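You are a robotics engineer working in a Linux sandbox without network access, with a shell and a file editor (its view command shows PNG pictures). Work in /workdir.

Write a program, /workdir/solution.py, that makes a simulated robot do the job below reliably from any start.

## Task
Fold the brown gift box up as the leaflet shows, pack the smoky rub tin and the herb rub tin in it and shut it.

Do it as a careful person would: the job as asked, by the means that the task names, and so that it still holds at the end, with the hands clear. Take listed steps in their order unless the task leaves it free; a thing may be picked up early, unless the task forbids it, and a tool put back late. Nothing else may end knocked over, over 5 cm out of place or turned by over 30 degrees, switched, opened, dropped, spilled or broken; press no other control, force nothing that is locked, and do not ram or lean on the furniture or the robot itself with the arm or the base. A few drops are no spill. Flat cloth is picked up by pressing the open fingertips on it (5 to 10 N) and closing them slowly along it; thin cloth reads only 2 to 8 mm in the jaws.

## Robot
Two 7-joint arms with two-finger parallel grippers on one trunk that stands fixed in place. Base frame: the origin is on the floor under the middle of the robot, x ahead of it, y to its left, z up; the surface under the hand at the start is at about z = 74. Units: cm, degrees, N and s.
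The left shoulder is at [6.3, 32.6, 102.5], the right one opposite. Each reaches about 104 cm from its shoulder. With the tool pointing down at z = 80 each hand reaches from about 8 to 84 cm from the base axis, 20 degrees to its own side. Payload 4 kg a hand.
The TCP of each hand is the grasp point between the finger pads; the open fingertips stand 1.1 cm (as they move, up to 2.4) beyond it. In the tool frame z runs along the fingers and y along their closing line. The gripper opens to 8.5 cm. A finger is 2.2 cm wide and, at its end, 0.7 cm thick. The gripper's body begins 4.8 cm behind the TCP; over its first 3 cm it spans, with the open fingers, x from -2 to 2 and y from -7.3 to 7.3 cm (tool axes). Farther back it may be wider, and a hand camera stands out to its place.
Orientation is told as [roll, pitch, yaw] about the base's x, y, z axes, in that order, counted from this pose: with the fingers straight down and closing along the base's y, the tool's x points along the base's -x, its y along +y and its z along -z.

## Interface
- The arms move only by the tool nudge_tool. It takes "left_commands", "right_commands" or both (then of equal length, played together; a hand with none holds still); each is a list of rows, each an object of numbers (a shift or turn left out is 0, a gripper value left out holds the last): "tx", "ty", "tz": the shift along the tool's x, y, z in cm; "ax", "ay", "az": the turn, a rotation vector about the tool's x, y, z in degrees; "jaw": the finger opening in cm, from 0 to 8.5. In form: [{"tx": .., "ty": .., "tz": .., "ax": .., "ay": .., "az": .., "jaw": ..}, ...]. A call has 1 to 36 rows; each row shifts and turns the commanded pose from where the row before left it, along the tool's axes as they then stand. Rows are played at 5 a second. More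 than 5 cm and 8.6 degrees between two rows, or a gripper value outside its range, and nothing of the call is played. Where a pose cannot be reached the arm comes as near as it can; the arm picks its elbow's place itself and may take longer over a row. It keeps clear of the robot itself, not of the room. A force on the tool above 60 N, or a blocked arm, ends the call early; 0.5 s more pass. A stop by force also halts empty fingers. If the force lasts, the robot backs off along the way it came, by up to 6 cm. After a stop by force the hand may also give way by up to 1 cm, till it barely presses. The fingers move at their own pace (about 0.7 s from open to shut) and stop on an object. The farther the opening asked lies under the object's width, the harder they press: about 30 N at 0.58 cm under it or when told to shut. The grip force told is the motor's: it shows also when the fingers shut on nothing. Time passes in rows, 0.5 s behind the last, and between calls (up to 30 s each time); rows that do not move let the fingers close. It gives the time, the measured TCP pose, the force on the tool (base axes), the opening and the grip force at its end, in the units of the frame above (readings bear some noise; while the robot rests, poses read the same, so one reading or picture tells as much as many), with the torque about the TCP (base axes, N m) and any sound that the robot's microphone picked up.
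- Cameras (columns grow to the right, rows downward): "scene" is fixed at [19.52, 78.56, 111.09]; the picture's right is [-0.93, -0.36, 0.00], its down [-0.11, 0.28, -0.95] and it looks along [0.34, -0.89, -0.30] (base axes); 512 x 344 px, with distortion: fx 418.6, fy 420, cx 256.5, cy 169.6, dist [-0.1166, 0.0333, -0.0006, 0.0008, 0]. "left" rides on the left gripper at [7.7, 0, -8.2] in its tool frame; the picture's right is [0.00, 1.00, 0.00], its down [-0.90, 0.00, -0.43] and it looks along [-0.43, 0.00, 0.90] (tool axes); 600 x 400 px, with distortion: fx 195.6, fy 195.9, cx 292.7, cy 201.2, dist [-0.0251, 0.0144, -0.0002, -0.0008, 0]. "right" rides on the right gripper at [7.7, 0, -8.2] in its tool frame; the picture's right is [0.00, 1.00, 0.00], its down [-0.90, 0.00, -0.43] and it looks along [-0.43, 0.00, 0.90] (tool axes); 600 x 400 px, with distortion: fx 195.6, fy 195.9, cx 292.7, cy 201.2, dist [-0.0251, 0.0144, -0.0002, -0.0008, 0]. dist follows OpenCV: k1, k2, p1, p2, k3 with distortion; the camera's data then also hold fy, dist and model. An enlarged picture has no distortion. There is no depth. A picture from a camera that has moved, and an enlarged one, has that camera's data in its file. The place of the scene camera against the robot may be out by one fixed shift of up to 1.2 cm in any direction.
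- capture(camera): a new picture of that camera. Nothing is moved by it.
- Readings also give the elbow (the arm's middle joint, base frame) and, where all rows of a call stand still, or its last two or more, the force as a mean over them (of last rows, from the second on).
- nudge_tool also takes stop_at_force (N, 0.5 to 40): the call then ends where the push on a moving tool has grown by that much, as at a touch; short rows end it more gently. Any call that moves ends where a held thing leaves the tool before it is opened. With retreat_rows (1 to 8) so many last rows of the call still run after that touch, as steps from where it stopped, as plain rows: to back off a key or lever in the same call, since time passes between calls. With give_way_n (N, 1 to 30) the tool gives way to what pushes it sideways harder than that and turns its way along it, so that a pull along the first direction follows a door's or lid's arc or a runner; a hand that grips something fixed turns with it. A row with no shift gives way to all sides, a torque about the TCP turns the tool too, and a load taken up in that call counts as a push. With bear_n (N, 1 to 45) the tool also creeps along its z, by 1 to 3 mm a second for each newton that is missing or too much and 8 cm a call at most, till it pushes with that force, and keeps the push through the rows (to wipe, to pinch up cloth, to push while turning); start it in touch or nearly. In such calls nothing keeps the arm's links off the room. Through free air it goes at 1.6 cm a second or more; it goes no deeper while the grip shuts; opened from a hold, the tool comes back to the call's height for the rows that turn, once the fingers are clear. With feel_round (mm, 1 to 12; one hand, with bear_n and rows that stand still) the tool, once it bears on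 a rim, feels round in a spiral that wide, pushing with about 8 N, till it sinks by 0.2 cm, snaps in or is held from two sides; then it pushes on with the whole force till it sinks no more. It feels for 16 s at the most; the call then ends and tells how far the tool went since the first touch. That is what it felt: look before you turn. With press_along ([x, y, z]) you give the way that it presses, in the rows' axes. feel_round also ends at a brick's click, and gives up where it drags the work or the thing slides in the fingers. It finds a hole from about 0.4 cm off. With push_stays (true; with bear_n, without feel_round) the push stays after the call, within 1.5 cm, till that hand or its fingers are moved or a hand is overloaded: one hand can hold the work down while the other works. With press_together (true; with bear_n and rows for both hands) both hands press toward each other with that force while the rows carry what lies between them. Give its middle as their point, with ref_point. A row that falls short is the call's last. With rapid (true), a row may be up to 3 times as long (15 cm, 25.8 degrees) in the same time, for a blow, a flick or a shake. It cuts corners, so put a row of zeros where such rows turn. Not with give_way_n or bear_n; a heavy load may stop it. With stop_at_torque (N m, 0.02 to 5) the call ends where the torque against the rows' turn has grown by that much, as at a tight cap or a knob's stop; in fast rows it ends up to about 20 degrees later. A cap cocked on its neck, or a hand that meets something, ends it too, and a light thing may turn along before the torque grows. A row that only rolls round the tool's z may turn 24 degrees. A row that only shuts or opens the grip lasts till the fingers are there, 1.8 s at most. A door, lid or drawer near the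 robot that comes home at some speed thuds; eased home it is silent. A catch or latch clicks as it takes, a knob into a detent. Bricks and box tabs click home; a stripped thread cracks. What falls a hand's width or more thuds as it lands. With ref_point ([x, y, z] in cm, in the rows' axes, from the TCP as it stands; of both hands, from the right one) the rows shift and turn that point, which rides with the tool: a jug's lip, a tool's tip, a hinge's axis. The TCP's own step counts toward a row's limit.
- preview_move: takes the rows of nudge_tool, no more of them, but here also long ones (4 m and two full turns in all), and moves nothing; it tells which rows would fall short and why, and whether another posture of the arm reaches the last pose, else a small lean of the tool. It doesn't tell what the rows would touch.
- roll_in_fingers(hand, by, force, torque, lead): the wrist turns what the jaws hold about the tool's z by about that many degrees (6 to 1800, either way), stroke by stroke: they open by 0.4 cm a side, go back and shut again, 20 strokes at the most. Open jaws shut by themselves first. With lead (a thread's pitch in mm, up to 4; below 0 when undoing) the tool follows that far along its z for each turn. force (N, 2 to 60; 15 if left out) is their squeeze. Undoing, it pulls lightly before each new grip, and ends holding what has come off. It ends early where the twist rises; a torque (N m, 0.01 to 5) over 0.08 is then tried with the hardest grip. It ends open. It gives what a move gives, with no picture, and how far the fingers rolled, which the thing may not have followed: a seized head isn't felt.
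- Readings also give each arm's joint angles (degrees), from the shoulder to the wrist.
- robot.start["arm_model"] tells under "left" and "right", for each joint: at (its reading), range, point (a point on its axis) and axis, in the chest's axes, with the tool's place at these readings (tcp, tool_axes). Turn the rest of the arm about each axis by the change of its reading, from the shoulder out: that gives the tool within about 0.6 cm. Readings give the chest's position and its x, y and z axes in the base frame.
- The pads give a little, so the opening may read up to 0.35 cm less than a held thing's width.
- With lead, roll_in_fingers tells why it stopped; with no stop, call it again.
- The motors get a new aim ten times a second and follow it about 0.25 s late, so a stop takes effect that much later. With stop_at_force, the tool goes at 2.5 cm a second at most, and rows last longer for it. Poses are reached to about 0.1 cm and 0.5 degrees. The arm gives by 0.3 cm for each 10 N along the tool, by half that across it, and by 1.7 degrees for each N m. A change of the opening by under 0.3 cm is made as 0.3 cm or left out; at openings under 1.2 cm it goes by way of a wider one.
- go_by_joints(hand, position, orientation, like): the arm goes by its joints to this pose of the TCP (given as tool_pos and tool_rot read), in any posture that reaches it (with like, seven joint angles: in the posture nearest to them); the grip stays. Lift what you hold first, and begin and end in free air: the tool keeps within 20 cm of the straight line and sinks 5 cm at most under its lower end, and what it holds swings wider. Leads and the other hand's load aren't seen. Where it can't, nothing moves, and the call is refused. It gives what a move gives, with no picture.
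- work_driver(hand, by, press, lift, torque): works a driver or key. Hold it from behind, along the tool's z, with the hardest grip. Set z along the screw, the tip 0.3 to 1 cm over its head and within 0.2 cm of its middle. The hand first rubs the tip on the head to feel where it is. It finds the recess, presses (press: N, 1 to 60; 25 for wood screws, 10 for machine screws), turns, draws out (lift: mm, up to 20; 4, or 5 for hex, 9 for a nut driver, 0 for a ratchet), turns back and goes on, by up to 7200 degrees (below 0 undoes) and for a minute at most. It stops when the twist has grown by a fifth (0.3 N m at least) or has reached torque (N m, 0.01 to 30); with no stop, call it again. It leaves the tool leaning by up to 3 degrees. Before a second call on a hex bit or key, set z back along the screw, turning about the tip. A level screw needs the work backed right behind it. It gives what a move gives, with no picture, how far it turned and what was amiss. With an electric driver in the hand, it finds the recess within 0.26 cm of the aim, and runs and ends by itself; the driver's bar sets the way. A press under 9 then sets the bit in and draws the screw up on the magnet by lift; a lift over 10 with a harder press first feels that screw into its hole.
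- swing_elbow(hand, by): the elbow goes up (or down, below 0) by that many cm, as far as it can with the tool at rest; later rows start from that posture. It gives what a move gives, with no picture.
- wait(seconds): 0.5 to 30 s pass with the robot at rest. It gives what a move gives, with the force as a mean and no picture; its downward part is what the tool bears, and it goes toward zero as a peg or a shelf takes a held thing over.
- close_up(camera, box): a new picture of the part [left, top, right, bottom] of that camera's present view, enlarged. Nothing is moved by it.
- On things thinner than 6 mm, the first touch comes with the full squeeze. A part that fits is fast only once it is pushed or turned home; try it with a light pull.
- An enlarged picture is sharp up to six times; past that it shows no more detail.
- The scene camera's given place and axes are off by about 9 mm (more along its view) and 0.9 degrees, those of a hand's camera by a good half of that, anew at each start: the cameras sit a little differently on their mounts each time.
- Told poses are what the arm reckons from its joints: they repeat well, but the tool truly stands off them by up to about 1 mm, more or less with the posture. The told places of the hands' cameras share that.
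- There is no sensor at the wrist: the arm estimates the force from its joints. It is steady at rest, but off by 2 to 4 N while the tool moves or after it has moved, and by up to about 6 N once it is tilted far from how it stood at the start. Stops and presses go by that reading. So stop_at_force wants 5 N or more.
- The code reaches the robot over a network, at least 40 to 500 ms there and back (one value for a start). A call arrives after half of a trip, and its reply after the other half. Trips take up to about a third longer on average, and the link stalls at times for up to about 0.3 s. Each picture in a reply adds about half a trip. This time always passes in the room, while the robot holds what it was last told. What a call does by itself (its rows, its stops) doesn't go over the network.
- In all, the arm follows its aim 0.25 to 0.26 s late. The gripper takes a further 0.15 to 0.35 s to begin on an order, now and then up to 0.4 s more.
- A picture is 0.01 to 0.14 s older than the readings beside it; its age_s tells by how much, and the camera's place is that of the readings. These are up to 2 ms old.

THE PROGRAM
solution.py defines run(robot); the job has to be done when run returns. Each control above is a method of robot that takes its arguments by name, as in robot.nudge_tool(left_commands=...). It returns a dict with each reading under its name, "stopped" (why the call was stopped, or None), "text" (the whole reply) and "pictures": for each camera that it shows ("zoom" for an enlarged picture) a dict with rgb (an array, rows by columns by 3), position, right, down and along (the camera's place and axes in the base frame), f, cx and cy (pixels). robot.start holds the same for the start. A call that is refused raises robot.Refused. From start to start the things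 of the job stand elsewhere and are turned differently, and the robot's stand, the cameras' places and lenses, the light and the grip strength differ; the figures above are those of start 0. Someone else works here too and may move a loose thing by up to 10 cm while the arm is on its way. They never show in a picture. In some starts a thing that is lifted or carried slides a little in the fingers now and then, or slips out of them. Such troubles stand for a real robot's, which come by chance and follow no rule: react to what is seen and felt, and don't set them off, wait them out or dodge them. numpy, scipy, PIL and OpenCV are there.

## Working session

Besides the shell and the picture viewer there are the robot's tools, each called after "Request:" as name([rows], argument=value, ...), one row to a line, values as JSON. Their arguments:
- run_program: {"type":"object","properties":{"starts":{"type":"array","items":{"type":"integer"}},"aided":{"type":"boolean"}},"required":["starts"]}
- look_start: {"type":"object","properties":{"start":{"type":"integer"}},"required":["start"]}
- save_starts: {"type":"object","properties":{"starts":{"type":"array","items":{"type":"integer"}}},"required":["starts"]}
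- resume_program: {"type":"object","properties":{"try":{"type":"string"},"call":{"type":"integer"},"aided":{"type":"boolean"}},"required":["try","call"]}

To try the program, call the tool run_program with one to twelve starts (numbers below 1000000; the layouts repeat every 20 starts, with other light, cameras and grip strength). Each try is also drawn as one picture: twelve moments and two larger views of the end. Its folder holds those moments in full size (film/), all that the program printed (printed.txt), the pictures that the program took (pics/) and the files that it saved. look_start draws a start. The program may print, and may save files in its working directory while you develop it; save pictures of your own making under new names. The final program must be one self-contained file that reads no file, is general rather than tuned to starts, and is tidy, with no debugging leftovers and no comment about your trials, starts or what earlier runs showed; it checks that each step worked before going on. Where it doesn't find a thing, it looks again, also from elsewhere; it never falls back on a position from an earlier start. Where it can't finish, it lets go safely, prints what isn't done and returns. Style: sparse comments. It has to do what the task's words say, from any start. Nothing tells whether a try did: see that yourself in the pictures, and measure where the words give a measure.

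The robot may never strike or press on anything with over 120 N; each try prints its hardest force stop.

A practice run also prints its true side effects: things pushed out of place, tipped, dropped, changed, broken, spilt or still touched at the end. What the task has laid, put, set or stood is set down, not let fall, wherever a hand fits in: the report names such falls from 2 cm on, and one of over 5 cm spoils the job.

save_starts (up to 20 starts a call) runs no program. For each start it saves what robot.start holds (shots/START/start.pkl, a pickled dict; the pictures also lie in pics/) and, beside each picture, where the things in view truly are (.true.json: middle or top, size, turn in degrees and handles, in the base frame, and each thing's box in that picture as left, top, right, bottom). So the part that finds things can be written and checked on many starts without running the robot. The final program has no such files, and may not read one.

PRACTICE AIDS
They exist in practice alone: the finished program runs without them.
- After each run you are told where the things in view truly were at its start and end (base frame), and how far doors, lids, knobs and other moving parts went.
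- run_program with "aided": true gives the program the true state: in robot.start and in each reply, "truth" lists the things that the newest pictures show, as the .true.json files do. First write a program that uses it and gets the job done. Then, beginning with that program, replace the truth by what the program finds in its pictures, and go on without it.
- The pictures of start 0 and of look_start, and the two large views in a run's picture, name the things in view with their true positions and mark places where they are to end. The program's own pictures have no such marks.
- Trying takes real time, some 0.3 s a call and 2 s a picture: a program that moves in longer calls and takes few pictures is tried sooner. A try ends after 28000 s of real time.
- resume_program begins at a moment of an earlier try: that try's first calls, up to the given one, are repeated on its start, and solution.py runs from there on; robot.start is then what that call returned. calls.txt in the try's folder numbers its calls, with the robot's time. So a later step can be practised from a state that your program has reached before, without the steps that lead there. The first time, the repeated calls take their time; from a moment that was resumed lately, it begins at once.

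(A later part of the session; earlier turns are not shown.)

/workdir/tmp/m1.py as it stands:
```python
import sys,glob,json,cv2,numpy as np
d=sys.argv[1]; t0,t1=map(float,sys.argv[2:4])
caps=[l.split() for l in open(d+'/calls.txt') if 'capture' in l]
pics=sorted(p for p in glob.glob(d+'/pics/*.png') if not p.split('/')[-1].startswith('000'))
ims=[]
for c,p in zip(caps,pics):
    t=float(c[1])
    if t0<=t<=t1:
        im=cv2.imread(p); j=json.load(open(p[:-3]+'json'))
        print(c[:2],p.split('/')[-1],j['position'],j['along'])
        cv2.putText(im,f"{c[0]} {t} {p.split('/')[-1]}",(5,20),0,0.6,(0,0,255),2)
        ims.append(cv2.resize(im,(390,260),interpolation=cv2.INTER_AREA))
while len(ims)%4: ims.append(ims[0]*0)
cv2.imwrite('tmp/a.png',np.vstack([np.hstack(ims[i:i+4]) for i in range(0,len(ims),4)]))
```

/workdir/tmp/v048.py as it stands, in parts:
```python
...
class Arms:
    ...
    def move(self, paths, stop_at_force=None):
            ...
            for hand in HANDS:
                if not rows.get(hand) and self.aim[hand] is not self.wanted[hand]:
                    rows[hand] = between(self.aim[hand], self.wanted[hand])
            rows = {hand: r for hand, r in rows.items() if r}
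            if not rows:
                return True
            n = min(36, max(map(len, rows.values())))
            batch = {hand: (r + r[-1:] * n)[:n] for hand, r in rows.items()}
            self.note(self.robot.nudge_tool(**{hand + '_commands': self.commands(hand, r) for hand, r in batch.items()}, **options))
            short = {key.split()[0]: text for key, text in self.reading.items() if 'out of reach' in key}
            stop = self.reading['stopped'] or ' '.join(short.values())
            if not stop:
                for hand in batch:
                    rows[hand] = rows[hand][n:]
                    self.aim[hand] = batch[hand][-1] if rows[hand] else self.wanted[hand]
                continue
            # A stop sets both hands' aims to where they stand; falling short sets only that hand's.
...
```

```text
truly, at the end (base frame, cm): brown gift box right wall top middle [51.7, -26.3, 79.7], turned to 82.7 degrees (shut 90.0, open 0.0); brown gift box right lid wing middle [51.2, -25.7, 77.4], turned to 88.9 degrees (shut 90.0, open 0.0); brown gift box right outer wall middle [51.9, -26.5, 76.9], turned to 89.5 degrees (shut 90.0, open 0.0); brown gift box right inner wall middle [51.4, -26.0, 77.1], turned to 96.5 degrees (shut 90.0, open 0.0); brown gift box lid middle [45.8, -20.8, 79.4], turned to 91.3 degrees (shut 90.0, open 0.0); brown gift box front wall middle [42.3, -24.6, 76.9], turned to 89.1 degrees (shut 90.0, open 0.0); brown gift box tuck flap middle [42.5, -24.4, 76.8], turned to 88.2 degrees (shut 90.0, open 0.0); brown gift box left wall top middle [39.9, -15.3, 79.7], turned to 81.6 degrees (shut 90.0, open 0.0); brown gift box left lid wing middle [40.5, -15.8, 77.4], turned to 88.9 degrees (shut 90.0, open 0.0); brown gift box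 back wall middle [49.3, -17.1, 76.9], turned to 91.3 degrees (shut 90.0, open 0.0); brown gift box left inner wall middle [40.2, -15.6, 77.1], turned to 97.5 degrees (shut 90.0, open 0.0); brown gift box left outer wall middle [39.7, -15.1, 76.9], turned to 89.5 degrees (shut 90.0, open 0.0)
truly, parts that move: brown gift box left inner wall turns from 90 (shut) to 0 (open) degrees: -0 at the start, -0 to 110.4 on the way, 97.5 at the end; brown gift box left wall top turns from 90 (shut) to 0 (open) degrees: -0 at the start, -0 to 99.2 on the way, 81.6 at the end; brown gift box right inner wall turns from 90 (shut) to 0 (open) degrees: -0 at the start, -0 to 110.2 on the way, 96.5 at the end; brown gift box right wall top turns from 90 (shut) to 0 (open) degrees: -0 at the start, -0 to 90.5 on the way, 82.7 at the end; brown gift box left back ear turns from 90 (shut) to 0 (open) degrees: 0 at the start, -78.8 to 155 on the way, 89.5 at the end; brown gift box left outer wall turns from 90 (shut) to 0 (open) degrees: -0 at the start, -0 to 90.5 on the way, 89.5 at the end; brown gift box right outer wall turns from 90 (shut) to 0 (open) degrees: -0 at the start, -0 to 89.9 on the way, 89.5 at the end; brown gift box right front ear turns from 90 (shut) to 0 (open) degrees: -0 at the start, -0.2 to 156.8 on the way, 89.4 at the end

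start 218: the program ran to its end; ended at 813 s after 331 calls; force stops 0; side effects: none; picture: runs/049_start218/film.png
truly, at the start (base frame, cm): brown gift box middle [51.1, -3.8, 74.1], turned -89.0 degrees; smoky rub tin middle [37.4, 8.0, 75.2], turned 98.0 degrees; brown gift box inside top [51.5, -3.8, 74.3], turned -89.0 degrees; herb rub tin middle [50.5, -41.3, 75.2], turned -24.0 degrees; brown gift box left wall top middle [50.9, 10.4, 74.1], turned to -0.0 degrees (shut 90.0, open 0.0); brown gift box left inner wall middle [50.8, 13.4, 74.1], turned to -0.0 degrees (shut 90.0, open 0.0); brown gift box left outer wall middle [50.9, 7.3, 74.1], turned to -0.0 degrees (shut 90.0, open 0.0); brown gift box left back ear middle [58.7, 6.6, 74.1], turned to 0.0 degrees (shut 90.0, open 0.0); brown gift box left front ear middle [43.2, 6.3, 74.1], turned to -0.0 degrees (shut 90.0, open 0.0); brown gift box left lid wing middle [66.6, 5.7, 74.1], turned to 0.0 degrees (shut 90.0, open 0.0); brown gift box back wall middle [59.0, -3.6, 74.1], turned to -0.0 degrees (shut 90.0, open 0.0); brown gift box front wall middle [43.2, -3.9, 74.1], turned to 0.0 degrees (shut 90.0, open 0.0); brown gift box right inner wall middle [51.4, -21.0, 74.1], turned to -0.0 degrees (shut 90.0, open 0.0); brown gift box lid middle [66.8, -3.5, 74.1], turned to -0.0 degrees (shut 90.0, open 0.0); brown gift box right wall top middle [51.4, -18.0, 74.1], turned to -0.0 degrees (shut 90.0, open 0.0); brown gift box tuck flap middle [74.1, -3.4, 74.1], turned to -0.0 degrees (shut 90.0, open 0.0)
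truly, at the end (base frame, cm): brown gift box middle [49.3, -11.0, 81.9], turned -71.0 degrees; smoky rub tin middle [44.1, -0.8, 75.2], turned 104.0 degrees; brown gift box inside top [49.6, -10.7, 82.0], turned -71.0 degrees; herb rub tin middle [61.1, -40.8, 75.2], turned -24.0 degrees; brown gift box right lid wing middle [55.2, -2.8, 93.8], turned to 0.2 degrees (shut 90.0, open 0.0); brown gift box tuck flap middle [56.4, 6.8, 87.3], turned to 0.6 degrees (shut 90.0, open 0.0); brown gift box lid middle [54.1, 0.2, 85.2], turned to -35.7 degrees (shut 90.0, open 0.0); brown gift box right wall top middle [48.5, -8.7, 91.3], turned to 85.0 degrees (shut 90.0, open 0.0); brown gift box right outer wall middle [49.4, -11.2, 90.7], turned to 89.5 degrees (shut 90.0, open 0.0); brown gift box back wall middle [53.4, -6.8, 82.9], turned to 89.3 degrees (shut 90.0, open 0.0); brown gift box left lid wing middle [53.1, 3.2, 76.6], turned to 0.5 degrees (shut 90.0, open 0.0); brown gift box front wall middle [43.6, -10.2, 82.8], turned to 89.5 degrees (shut 90.0, open 0.0); brown gift box left wall top middle [46.7, -3.5, 76.3], turned to 95.0 degrees (shut 90.0, open 0.0); brown gift box left inner wall middle [47.6, -6.0, 75.7], turned to 85.1 degrees (shut 90.0, open 0.0); brown gift box left outer wall middle [47.5, -5.8, 75.0], turned to 89.5 degrees (shut 90.0, open 0.0); brown gift box left front ear middle [44.8, -6.9, 75.3], turned to 89.4 degrees (shut 90.0, open 0.0)
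truly, parts that move: brown gift box left wall top turns from 90 (shut) to 0 (open) degrees: -0 at the start, -0 to 98.7 on the way, 95 at the end; brown gift box left inner wall turns from 90 (shut) to 0 (open) degrees: -0 at the start, -0 to 108 on the way, 85.1 at the end; brown gift box left outer wall turns from 90 (shut) to 0 (open) degrees: -0 at the start, -0 to 90.5 on the way, 89.5 at the end; brown gift box left back ear turns from 90 (shut) to 0 (open) degrees: 0 at the start, -78.8 to 156.7 on the way, 89.4 at the end; brown gift box left front ear turns from 90 (shut) to 0 (open) degrees: -0 at the start, -0.2 to 155.8 on the way, 89.4 at the end; brown gift box left lid wing turns from 90 (shut) to 0 (open) degrees: 0 at the start, 0 to 0.5 on the way, 0.5 at the end; brown gift box back wall turns from 90 (shut) to 0 (open) degrees: -0 at the start, -0 to 163.8 on the way, 89.3 at the end; brown gift box front wall turns from 90 (shut) to 0 (open) degrees: 0 at the start, 0 to 123 on the way, 89.5 at the end
Trying again: the smoky rub tin is not in the fingers
Trying again: the smoky rub tin is not where it was
Trying again: the smoky rub tin is not in the fingers
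Not done, from packing the smoky rub tin on: the box is not to be seen

start 219: the program ran to its end; ended at 922 s after 377 calls; force stops 0; side effects: none; picture: runs/049_start219/film.png
truly, at the start (base frame, cm): brown gift box middle [40.8, -17.5, 74.1], turned -56.0 degrees; smoky rub tin middle [29.0, 22.1, 75.2], turned -92.0 degrees; brown gift box inside top [41.1, -17.3, 74.3], turned -56.0 degrees; herb rub tin middle [28.7, -41.3, 75.2], turned 79.0 degrees; brown gift box tuck flap middle [59.9, -4.7, 74.1], turned to -0.0 degrees (shut 90.0, open 0.0); brown gift box left lid wing middle [48.7, -1.1, 74.1], turned to 0.0 degrees (shut 90.0, open 0.0); gift box leaflet middle [81.0, -6.3, 87.3], turned -98.0 degrees; brown gift box lid middle [53.8, -8.8, 74.1], turned to -0.0 degrees (shut 90.0, open 0.0); brown gift box left back ear middle [41.6, -4.7, 74.1], turned to 0.0 degrees (shut 90.0, open 0.0); brown gift box right inner wall middle [50.4, -31.8, 74.1], turned to -0.0 degrees (shut 90.0, open 0.0); brown gift box back wall middle [47.4, -13.1, 74.1], turned to -0.0 degrees (shut 90.0, open 0.0); brown gift box right front ear middle [40.0, -30.3, 74.1], turned to -0.0 degrees (shut 90.0, open 0.0); brown gift box right wall top middle [48.7, -29.3, 74.1], turned to -0.0 degrees (shut 90.0, open 0.0); brown gift box right lid wing middle [59.0, -16.4, 74.1], turned to 0.0 degrees (shut 90.0, open 0.0); brown gift box right outer wall middle [47.0, -26.7, 74.1], turned to -0.0 degrees (shut 90.0, open 0.0); brown gift box left outer wall middle [34.6, -8.3, 74.1], turned to -0.0 degrees (shut 90.0, open 0.0)
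truly, at the end (base frame, cm): brown gift box right wall top middle [52.3, -26.3, 79.7], turned to 80.8 degrees (shut 90.0, open 0.0); brown gift box right lid wing middle [51.8, -25.7, 77.4], turned to 88.9 degrees (shut 90.0, open 0.0); brown gift box right inner wall middle [52.0, -26.0, 77.1], turned to 98.3 degrees (shut 90.0, open 0.0); brown gift box right outer wall middle [52.6, -26.5, 76.9], turned to 89.6 degrees (shut 90.0, open 0.0); brown gift box lid middle [46.3, -20.9, 79.4], turned to 91.4 degrees (shut 90.0, open 0.0); brown gift box front wall middle [42.9, -24.9, 76.9], turned to 89.2 degrees (shut 90.0, open 0.0); brown gift box tuck flap middle [43.1, -24.7, 76.8], turned to 88.2 degrees (shut 90.0, open 0.0); brown gift box left wall top middle [40.2, -15.7, 79.7], turned to 81.4 degrees (shut 90.0, open 0.0); brown gift box back wall middle [49.6, -17.1, 76.9], turned to 91.3 degrees (shut 90.0, open 0.0); brown gift box left lid wing middle [40.9, -16.2, 77.4], turned to 88.9 degrees (shut 90.0, open 0.0); brown gift box left inner wall middle [40.5, -15.9, 77.1], turned to 97.8 degrees (shut 90.0, open 0.0); brown gift box left outer wall middle [40.0, -15.5, 76.9], turned to 89.6 degrees (shut 90.0, open 0.0); gift box leaflet middle [81.0, -6.3, 87.3], turned -98.0 degrees
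truly, parts that move: brown gift box tuck flap turns from 90 (shut) to 0 (open) degrees: -0 at the start, -3.9 to 113.5 on the way, 88.2 at the end; brown gift box left lid wing turns from 90 (shut) to 0 (open) degrees: 0 at the start, 0 to 169 on the way, 88.9 at the end; brown gift box lid turns from 90 (shut) to 0 (open) degrees: -0 at the start, -66.5 to 91.4 on the way, 91.4 at the end; brown gift box left back ear turns from 90 (shut) to 0 (open) degrees: 0 at the start, -78.8 to 160.1 on the way, 89.5 at the end; brown gift box right inner wall turns from 90 (shut) to 0 (open) degrees: -0 at the start, -0 to 110.2 on the way, 98.3 at the end; brown gift box back wall turns from 90 (shut) to 0 (open) degrees: -0 at the start, -0 to 163.8 on the way, 91.3 at the end; brown gift box right front ear turns from 90 (shut) to 0 (open) degrees: -0 at the start, -0.1 to 160 on the way, 89.5 at the end; brown gift box right wall top turns from 90 (shut) to 0 (open) degrees: -0 at the start, -0 to 91.3 on the way, 80.8 at the end

start 222: the program ran to its end; ended at 902 s after 380 calls; force stops 0; side effects: none; picture: runs/049_start222/film.png
truly, at the start (base frame, cm): brown gift box middle [44.8, -7.0, 74.1], turned -148.0 degrees; smoky rub tin middle [38.1, 10.9, 75.2], turned 70.0 degrees; brown gift box inside top [45.0, -7.3, 74.3], turned -148.0 degrees; herb rub tin middle [54.9, -48.1, 75.2], turned 149.0 degrees; brown gift box left front ear middle [49.3, 5.1, 74.1], turned to -0.0 degrees (shut 90.0, open 0.0); brown gift box left inner wall middle [59.3, 2.2, 74.1], turned to -0.0 degrees (shut 90.0, open 0.0); brown gift box left wall top middle [56.8, 0.6, 74.1], turned to -0.0 degrees (shut 90.0, open 0.0); brown gift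 box left outer wall middle [54.2, -1.0, 74.1], turned to -0.0 degrees (shut 90.0, open 0.0); brown gift box front wall middle [40.6, -0.3, 74.1], turned to 0.0 degrees (shut 90.0, open 0.0); brown gift box left back ear middle [57.6, -8.1, 74.1], turned to 0.0 degrees (shut 90.0, open 0.0); brown gift box tuck flap middle [57.1, -26.4, 74.1], turned to -0.0 degrees (shut 90.0, open 0.0); brown gift box right lid wing middle [45.4, -25.1, 74.1], turned to 0.0 degrees (shut 90.0, open 0.0); brown gift box back wall middle [49.0, -13.7, 74.1], turned to -0.0 degrees (shut 90.0, open 0.0); brown gift box right front ear middle [32.0, -5.9, 74.1], turned to -0.0 degrees (shut 90.0, open 0.0); brown gift box lid middle [53.2, -20.2, 74.1], turned to -0.0 degrees (shut 90.0, open 0.0); brown gift box left lid wing middle [61.0, -15.3, 74.1], turned to 0.0 degrees (shut 90.0, open 0.0)
truly, at the end (base frame, cm): brown gift box right wall top middle [51.4, -26.5, 79.7], turned to 82.6 degrees (shut 90.0, open 0.0); brown gift box right lid wing middle [50.8, -25.9, 77.4], turned to 88.9 degrees (shut 90.0, open 0.0); brown gift box right outer wall middle [51.6, -26.7, 76.9], turned to 89.5 degrees (shut 90.0, open 0.0); brown gift box right inner wall middle [51.1, -26.3, 77.1], turned to 96.6 degrees (shut 90.0, open 0.0); brown gift box lid middle [45.6, -21.0, 79.4], turned to 91.3 degrees (shut 90.0, open 0.0); brown gift box front wall middle [42.0, -24.8, 76.9], turned to 89.1 degrees (shut 90.0, open 0.0); brown gift box tuck flap middle [42.2, -24.5, 76.8], turned to 88.2 degrees (shut 90.0, open 0.0); brown gift box left wall top middle [39.7, -15.5, 79.7], turned to 82.4 degrees (shut 90.0, open 0.0); brown gift box left lid wing middle [40.3, -15.9, 77.4], turned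 to 88.9 degrees (shut 90.0, open 0.0); brown gift box back wall middle [49.1, -17.3, 76.9], turned to 91.4 degrees (shut 90.0, open 0.0); brown gift box left inner wall middle [40.0, -15.7, 77.1], turned to 96.8 degrees (shut 90.0, open 0.0); brown gift box left outer wall middle [39.5, -15.2, 76.9], turned to 89.5 degrees (shut 90.0, open 0.0)
truly, parts that move: brown gift box left front ear turns from 90 (shut) to 0 (open) degrees: -0 at the start, -0.1 to 154.6 on the way, 89.4 at the end; brown gift box left inner wall turns from 90 (shut) to 0 (open) degrees: -0 at the start, -0 to 109.6 on the way, 96.8 at the end; brown gift box left wall top turns from 90 (shut) to 0 (open) degrees: -0 at the start, -0 to 99.1 on the way, 82.4 at the end; brown gift box left outer wall turns from 90 (shut) to 0 (open) degrees: -0 at the start, -0 to 90.5 on the way, 89.5 at the end; brown gift box front wall turns from 90 (shut) to 0 (open) degrees: 0 at the start, 0 to 123.4 on the way, 89.1 at the end; brown gift box left back ear turns from 90 (shut) to 0 (open) degrees: 0 at the start, -78.8 to 162.5 on the way, 89.5 at the end; brown gift box tuck flap turns from 90 (shut) to 0 (open) degrees: -0 at the start, -4.8 to 112.6 on the way, 88.2 at the end; brown gift box right lid wing turns from 90 (shut) to 0 (open) degrees: 0 at the start, 0 to 172 on the way, 88.9 at the end

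start 229: the program ran to its end; ended at 958 s after 389 calls; force stops 0; side effects: none; picture: runs/049_start229/film.png
truly, at the start (base frame, cm): brown gift box middle [43.1, -1.8, 74.1], turned 179.0 degrees; smoky rub tin middle [55.9, 13.4, 75.2], turned 132.0 degrees; brown gift box inside top [43.1, -2.2, 74.3], turned 179.0 degrees; herb rub tin middle [40.1, -45.0, 75.2], turned -117.0 degrees; brown gift box tuck flap middle [42.6, -24.8, 74.1], turned to -0.0 degrees (shut 90.0, open 0.0); brown gift box lid middle [42.8, -17.5, 74.1], turned to -0.0 degrees (shut 90.0, open 0.0); brown gift box left lid wing middle [52.0, -17.7, 74.1], turned to 0.0 degrees (shut 90.0, open 0.0); brown gift box front wall middle [43.2, 6.0, 74.1], turned to 0.0 degrees (shut 90.0, open 0.0); brown gift box right lid wing middle [33.6, -17.4, 74.1], turned to 0.0 degrees (shut 90.0, open 0.0); brown gift box left front ear middle [53.5, 5.7, 74.1], turned to -0.0 degrees (shut 90.0, open 0.0); brown gift box back wall middle [42.9, -9.8, 74.1], turned to -0.0 degrees (shut 90.0, open 0.0); brown gift box right front ear middle [33.0, 6.1, 74.1], turned to -0.0 degrees (shut 90.0, open 0.0); brown gift box left back ear middle [53.2, -9.8, 74.1], turned to 0.0 degrees (shut 90.0, open 0.0); brown gift box right back ear middle [32.7, -9.4, 74.1], turned to 0.0 degrees (shut 90.0, open 0.0); brown gift box left outer wall middle [54.2, -2.1, 74.1], turned to -0.0 degrees (shut 90.0, open 0.0); brown gift box right outer wall middle [32.0, -1.6, 74.1], turned to -0.0 degrees (shut 90.0, open 0.0)
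truly, at the end (base frame, cm): brown gift box right wall top middle [52.0, -26.4, 79.7], turned to 81.9 degrees (shut 90.0, open 0.0); brown gift box right lid wing middle [51.5, -25.8, 77.4], turned to 88.9 degrees (shut 90.0, open 0.0); brown gift box right inner wall middle [51.7, -26.1, 77.1], turned to 97.3 degrees (shut 90.0, open 0.0); brown gift box right outer wall middle [52.2, -26.6, 76.9], turned to 89.5 degrees (shut 90.0, open 0.0); brown gift box lid middle [46.1, -21.0, 79.4], turned to 91.3 degrees (shut 90.0, open 0.0); brown gift box front wall middle [42.6, -24.8, 76.9], turned to 89.1 degrees (shut 90.0, open 0.0); brown gift box tuck flap middle [42.8, -24.6, 76.8], turned to 88.2 degrees (shut 90.0, open 0.0); brown gift box left wall top middle [40.2, -15.6, 79.7], turned to 84.3 degrees (shut 90.0, open 0.0); brown gift box left lid wing middle [40.8, -16.0, 77.4], turned to 88.9 degrees (shut 90.0, open 0.0); brown gift box back wall middle [49.5, -17.2, 76.9], turned to 91.3 degrees (shut 90.0, open 0.0); brown gift box left outer wall middle [39.9, -15.3, 76.9], turned to 89.5 degrees (shut 90.0, open 0.0); brown gift box left inner wall middle [40.5, -15.8, 77.0], turned to 94.9 degrees (shut 90.0, open 0.0); gift box leaflet middle [85.0, -22.5, 87.3], turned -95.0 degrees
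truly, parts that move: brown gift box tuck flap turns from 90 (shut) to 0 (open) degrees: -0 at the start, -6.1 to 113.5 on the way, 88.2 at the end; brown gift box lid turns from 90 (shut) to 0 (open) degrees: -0 at the start, -66.2 to 91.4 on the way, 91.3 at the end; brown gift box left lid wing turns from 90 (shut) to 0 (open) degrees: 0 at the start, 0 to 172 on the way, 88.9 at the end; brown gift box front wall turns from 90 (shut) to 0 (open) degrees: 0 at the start, 0 to 123.2 on the way, 89.1 at the end; brown gift box right lid wing turns from 90 (shut) to 0 (open) degrees: 0 at the start, 0 to 172 on the way, 88.9 at the end; brown gift box left front ear turns from 90 (shut) to 0 (open) degrees: -0 at the start, -0 to 161.8 on the way, 89.4 at the end; brown gift box back wall turns from 90 (shut) to 0 (open) degrees: -0 at the start, -0 to 164.3 on the way, 91.3 at the end; brown gift box right front ear turns from 90 (shut) to 0 (open) degrees: -0 at the start, -0 to 152.7 on the way, 89.4 at the end

start 231: the program ran to its end; ended at 989 s after 386 calls; force stops 0; side effects: none; picture: runs/049_start231/film.png
truly, at the start (base frame, cm): brown gift box middle [41.8, -0.5, 74.1], turned -92.0 degrees; smoky rub tin middle [57.6, 23.5, 75.2], turned -143.0 degrees; brown gift box inside top [42.2, -0.5, 74.3], turned -92.0 degrees; herb rub tin middle [62.4, -29.0, 75.2], turned 69.0 degrees; brown gift box right back ear middle [49.3, -11.0, 74.1], turned to 0.0 degrees (shut 90.0, open 0.0); brown gift box right inner wall middle [41.3, -17.7, 74.1], turned to -0.0 degrees (shut 90.0, open 0.0); brown gift box right wall top middle [41.4, -14.7, 74.1], turned to -0.0 degrees (shut 90.0, open 0.0); brown gift box left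 back ear middle [49.9, 9.5, 74.1], turned to 0.0 degrees (shut 90.0, open 0.0); brown gift box right lid wing middle [57.2, -10.2, 74.1], turned to 0.0 degrees (shut 90.0, open 0.0); brown gift box right outer wall middle [41.5, -11.6, 74.1], turned to -0.0 degrees (shut 90.0, open 0.0); brown gift box left lid wing middle [57.8, 8.2, 74.1], turned to 0.0 degrees (shut 90.0, open 0.0); brown gift box left inner wall middle [42.4, 16.7, 74.1], turned to -0.0 degrees (shut 90.0, open 0.0); brown gift box left wall top middle [42.3, 13.7, 74.1], turned to -0.0 degrees (shut 90.0, open 0.0); brown gift box left outer wall middle [42.2, 10.6, 74.1], turned to -0.0 degrees (shut 90.0, open 0.0); brown gift box back wall middle [49.7, -0.7, 74.1], turned to -0.0 degrees (shut 90.0, open 0.0); brown gift box right front ear middle [33.7, -10.4, 74.1], turned to -0.0 degrees (shut 90.0, open 0.0)
truly, at the end (base frame, cm): brown gift box right wall top middle [51.4, -26.5, 79.7], turned to 85.0 degrees (shut 90.0, open 0.0); brown gift box right lid wing middle [50.8, -26.0, 77.4], turned to 89.1 degrees (shut 90.0, open 0.0); brown gift box right outer wall middle [51.6, -26.8, 76.9], turned to 89.5 degrees (shut 90.0, open 0.0); brown gift box right inner wall middle [51.1, -26.3, 77.0], turned to 94.2 degrees (shut 90.0, open 0.0); brown gift box lid middle [45.5, -21.1, 79.4], turned to 91.3 degrees (shut 90.0, open 0.0); brown gift box front wall middle [42.0, -24.9, 76.9], turned to 89.1 degrees (shut 90.0, open 0.0); brown gift box tuck flap middle [42.2, -24.7, 76.8], turned to 88.2 degrees (shut 90.0, open 0.0); brown gift box left wall top middle [39.6, -15.6, 79.7], turned to 81.2 degrees (shut 90.0, open 0.0); brown gift box left lid wing middle [40.2, -16.1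, 77.4], turned to 88.9 degrees (shut 90.0, open 0.0); brown gift box back wall middle [49.0, -17.4, 76.9], turned to 91.3 degrees (shut 90.0, open 0.0); brown gift box left inner wall middle [39.9, -15.9, 77.1], turned to 97.9 degrees (shut 90.0, open 0.0); brown gift box left outer wall middle [39.4, -15.4, 76.9], turned to 89.6 degrees (shut 90.0, open 0.0)
truly, parts that move: brown gift box right back ear turns from 90 (shut) to 0 (open) degrees: 0 at the start, -78.8 to 155.6 on the way, 89.5 at the end; brown gift box right inner wall turns from 90 (shut) to 0 (open) degrees: -0 at the start, -0.1 to 109.9 on the way, 94.2 at the end; brown gift box right wall top turns from 90 (shut) to 0 (open) degrees: -0 at the start, -0.1 to 90.5 on the way, 85 at the end; brown gift box left back ear turns from 90 (shut) to 0 (open) degrees: 0 at the start, -78.8 to 156.8 on the way, 89.5 at the end; brown gift box right lid wing turns from 90 (shut) to 0 (open) degrees: 0 at the start, 0 to 172 on the way, 89.1 at the end; brown gift box right outer wall turns from 90 (shut) to 0 (open) degrees: -0 at the start, -0 to 90.3 on the way, 89.5 at the end; brown gift box left lid wing turns from 90 (shut) to 0 (open) degrees: 0 at the start, 0 to 171.9 on the way, 88.9 at the end; brown gift box left inner wall turns from 90 (shut) to 0 (open) degrees: -0 at the start, -0 to 109.6 on the way, 97.9 at the end
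Trying again: the card is not in the left hand

start 233: the program ran to its end; ended at 911 s after 381 calls; force stops 0; side effects: none; picture: runs/049_start233/film.png
truly, at the start (base frame, cm): brown gift box middle [37.8, 0.3, 74.1], turned -161.0 degrees; smoky rub tin middle [37.7, 16.8, 75.2], turned -68.0 degrees; brown gift box inside top [37.9, -0.1, 74.3], turned -161.0 degrees; herb rub tin middle [29.2, -41.2, 75.2], turned -3.0 degrees; brown gift box tuck flap middle [45.3, -21.5, 74.1], turned to -0.0 degrees (shut 90.0, open 0.0); brown gift box left front ear middle [44.9, 10.9, 74.1], turned to -0.0 degrees (shut 90.0, open 0.0); brown gift box left inner wall middle [54.0, 5.9, 74.1], turned to -0.0 degrees (shut 90.0, open 0.0); brown gift box left wall top middle [51.2, 4.9, 74.1], turned to -0.0 degrees (shut 90.0, open 0.0); brown gift box lid middle [42.9, -14.5, 74.1], turned to -0.0 degrees (shut 90.0, open 0.0); brown gift box left outer wall middle [48.3, 3.9, 74.1], turned to -0.0 degrees (shut 90.0, open 0.0); brown gift box left lid wing middle [51.6, -11.6, 74.1], turned to 0.0 degrees (shut 90.0, open 0.0); brown gift box right lid wing middle [34.2, -17.6, 74.1], turned to 0.0 degrees (shut 90.0, open 0.0); brown gift box front wall middle [35.2, 7.7, 74.1], turned to 0.0 degrees (shut 90.0, open 0.0); brown gift box back wall middle [40.3, -7.2, 74.1], turned to -0.0 degrees (shut 90.0, open 0.0); gift box leaflet middle [71.7, -4.2, 87.3], turned -93.0 degrees; brown gift box left back ear middle [50.0, -3.7, 74.1], turned to 0.0 degrees (shut 90.0, open 0.0)
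truly, at the end (base frame, cm): brown gift box right wall top middle [52.0, -22.5, 79.7], turned to 81.7 degrees (shut 90.0, open 0.0); brown gift box right lid wing middle [51.4, -21.9, 77.4], turned to 88.9 degrees (shut 90.0, open 0.0); brown gift box right inner wall middle [51.7, -22.2, 77.1], turned to 97.4 degrees (shut 90.0, open 0.0); brown gift box right outer wall middle [52.2, -22.7, 76.9], turned to 89.5 degrees (shut 90.0, open 0.0); brown gift box lid middle [46.1, -17.0, 79.4], turned to 91.3 degrees (shut 90.0, open 0.0); brown gift box front wall middle [42.6, -20.8, 76.9], turned to 89.1 degrees (shut 90.0, open 0.0); brown gift box tuck flap middle [42.8, -20.6, 76.8], turned to 88.2 degrees (shut 90.0, open 0.0); brown gift box left wall top middle [40.2, -11.6, 79.7], turned to 81.5 degrees (shut 90.0, open 0.0); brown gift box left lid wing middle [40.8, -12.1, 77.4], turned to 88.9 degrees (shut 90.0, open 0.0); brown gift box back wall middle [49.5, -13.3, 76.9], turned to 91.3 degrees (shut 90.0, open 0.0); brown gift box left inner wall middle [40.5, -11.8, 77.1], turned to 97.6 degrees (shut 90.0, open 0.0); brown gift box left outer wall middle [40.0, -11.4, 76.9], turned to 89.5 degrees (shut 90.0, open 0.0); gift box leaflet middle [71.8, -4.1, 87.3], turned -93.0 degrees
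truly, parts that move: brown gift box tuck flap turns from 90 (shut) to 0 (open) degrees: -0 at the start, -4.6 to 114 on the way, 88.2 at the end; brown gift box left front ear turns from 90 (shut) to 0 (open) degrees: -0 at the start, -0.1 to 160.3 on the way, 89.4 at the end; brown gift box left inner wall turns from 90 (shut) to 0 (open) degrees: -0 at the start, -0 to 109.2 on the way, 97.6 at the end; brown gift box left wall top turns from 90 (shut) to 0 (open) degrees: -0 at the start, -0 to 98.8 on the way, 81.5 at the end; brown gift box lid turns from 90 (shut) to 0 (open) degrees: -0 at the start, -66.4 to 91.3 on the way, 91.3 at the end; brown gift box left outer wall turns from 90 (shut) to 0 (open) degrees: -0 at the start, -0 to 90.5 on the way, 89.5 at the end; brown gift box left lid wing turns from 90 (shut) to 0 (open) degrees: 0 at the start, 0 to 167.4 on the way, 88.9 at the end; brown gift box right lid wing turns from 90 (shut) to 0 (open) degrees: 0 at the start, 0 to 172 on the way, 88.9 at the end
```

```bash
cd /workdir; python3 tmp/m1.py runs/049_start218 600 900; awk '$2>590' runs/049_start218/calls.txt | sed 's/nudge_tool/n/; s/capture/C/' | tr '\n' ';'
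```

```text
['238', '617.8'] 280_left.png [52.96, 4.38, 110.17] [0.0024, -0.0777, -0.9969]
['239', '618.1'] 281_right.png [45.58, -28.77, 87.24] [-0.0342, 0.8029, -0.5951]
['264', '680.5'] 308_left.png [52.95, 4.61, 110.9] [0.0052, -0.0823, -0.9966]
['265', '680.8'] 309_right.png [52.97, -27.46, 110.78] [0.0006, 0.0767, -0.9971]
['269', '694.7'] 314_left.png [29.87, 9.25, 96.45] [0.288, 0.3173, -0.9036]
['271', '697.1'] 316_left.png [29.98, 9.34, 88.5] [0.2923, 0.3182, -0.9018]
['281', '714.5'] 326_left.png [52.77, 4.41, 110.87] [0.0046, -0.0783, -0.9969]
['282', '714.9'] 327_right.png [52.78, -27.63, 110.77] [0.0018, 0.0794, -0.9969]
['286', '721.8'] 331_left.png [29.75, 9.34, 96.51] [0.2895, 0.3201, -0.902]
['290', '729.5'] 336_left.png [37.94, 31.0, 109.85] [0.0038, -0.0765, -0.9971]
['291', '729.8'] 337_right.png [37.95, -1.04, 109.7] [0.0022, 0.0791, -0.9969]
['296', '738.0'] 342_left.png [52.81, 4.4, 110.89] [0.0033, -0.0766, -0.997]
['297', '738.3'] 343_right.png [52.8, -27.64, 110.73] [0.0017, 0.0787, -0.9969]
['301', '745.3'] 347_left.png [38.05, -6.12, 96.55] [0.2876, 0.3214, -0.9022]
['303', '747.2'] 349_left.png [38.16, -6.2, 89.04] [0.3, 0.3099, -0.9021]
['310', '759.6'] 356_left.png [52.81, 4.43, 110.9] [0.0016, -0.0772, -0.997]
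['311', '759.9'] 357_right.png [52.91, -27.59, 110.74] [-0.0031, 0.0795, -0.9969]
['319', '785.6'] 366_left.png [56.74, 4.89, 114.0] [-0.4073, -0.1506, -0.9008]
['320', '786.0'] 367_right.png [56.69, -28.02, 113.91] [-0.4061, 0.1476, -0.9018]
['325', '803.1'] 372_left.png [46.7, 0.72, 113.05] [-0.058, 0.0768, -0.9954]
['326', '803.5'] 373_right.png [46.69, -23.9, 113.04] [-0.0558, -0.0719, -0.9958]
['329', '809.7'] 376_left.png [52.84, 4.35, 110.83] [0.0018, -0.072, -0.9974]
['330', '810.0'] 377_right.png [52.79, -27.57, 110.82] [0.0087, 0.0818, -0.9967]
231 595.9 s go_by_joints;232 597.0 s n;233 597.2 s C;234 597.5 s C;235 606.6 s n;236 614.5 s n;237 617.6 s n;238 617.8 s C;239 618.1 s C;240 619.8 s n;241 622.6 s n;242 623.5 s n;243 625.7 s n;244 627.4 s n;245 629.5 s n;246 630.8 s n;247 633.1 s n;248 634.2 s n;249 638.5 s n;250 642.2 s n;251 645.4 s n;252 647.0 s n;253 650.6 s n;254 653.3 s n;255 656.0 s n;256 657.9 s n;257 659.7 s n;258 661.4 s n;259 662.9 s n;260 668.6 s n;261 670.9 s n;262 679.2 s go_by_joints;263 680.3 s n;264 680.5 s C;265 680.8 s C;266 690.7 s n;267 693.4 s n;268 694.5 s n;269 694.7 s C;270 696.9 s n;271 697.1 s C;272 698.7 s n;273 700.8 s n;274 702.5 s n;275 705.0 s n;276 706.5 s n;277 707.8 s n;278 709.3 s n;279 712.0 s n;280 714.3 s n;281 714.5 s C;282 714.9 s C;283 717.8 s n;284 720.5 s n;285 721.6 s n;286 721.8 s C;287 723.2 s n;288 726.0 s n;289 729.3 s n;290 729.5 s C;291 729.8 s C;292 731.1 s n;293 734.0 s n;294 734.9 s n;295 737.8 s n;296 738.0 s C;297 738.3 s C;298 741.3 s n;299 744.0 s n;300 745.1 s n;301 745.3 s C;302 746.8 s n;303 747.2 s C;304 749.4 s n;305 751.6 s n;306 752.5 s n;307 754.4 s n;308 757.1 s n;309 759.4 s n;310 759.6 s C;311 759.9 s C;312 762.7 s n;313 763.8 s n;314 773.0 s go_by_joints;315 774.1 s n;316 775.2 s n;317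 784.3 s go_by_joints;318 785.5 s n;319 785.6 s C;320 786.0 s C;321 794.8 s go_by_joints;322 796.0 s n;323 801.8 s go_by_joints;324 802.9 s n;325 803.1 s C;326 803.5 s C;327 807.4 s n;328 809.5 s n;329 809.7 s C;330 810.0 s C;331 812.8 s n;
```

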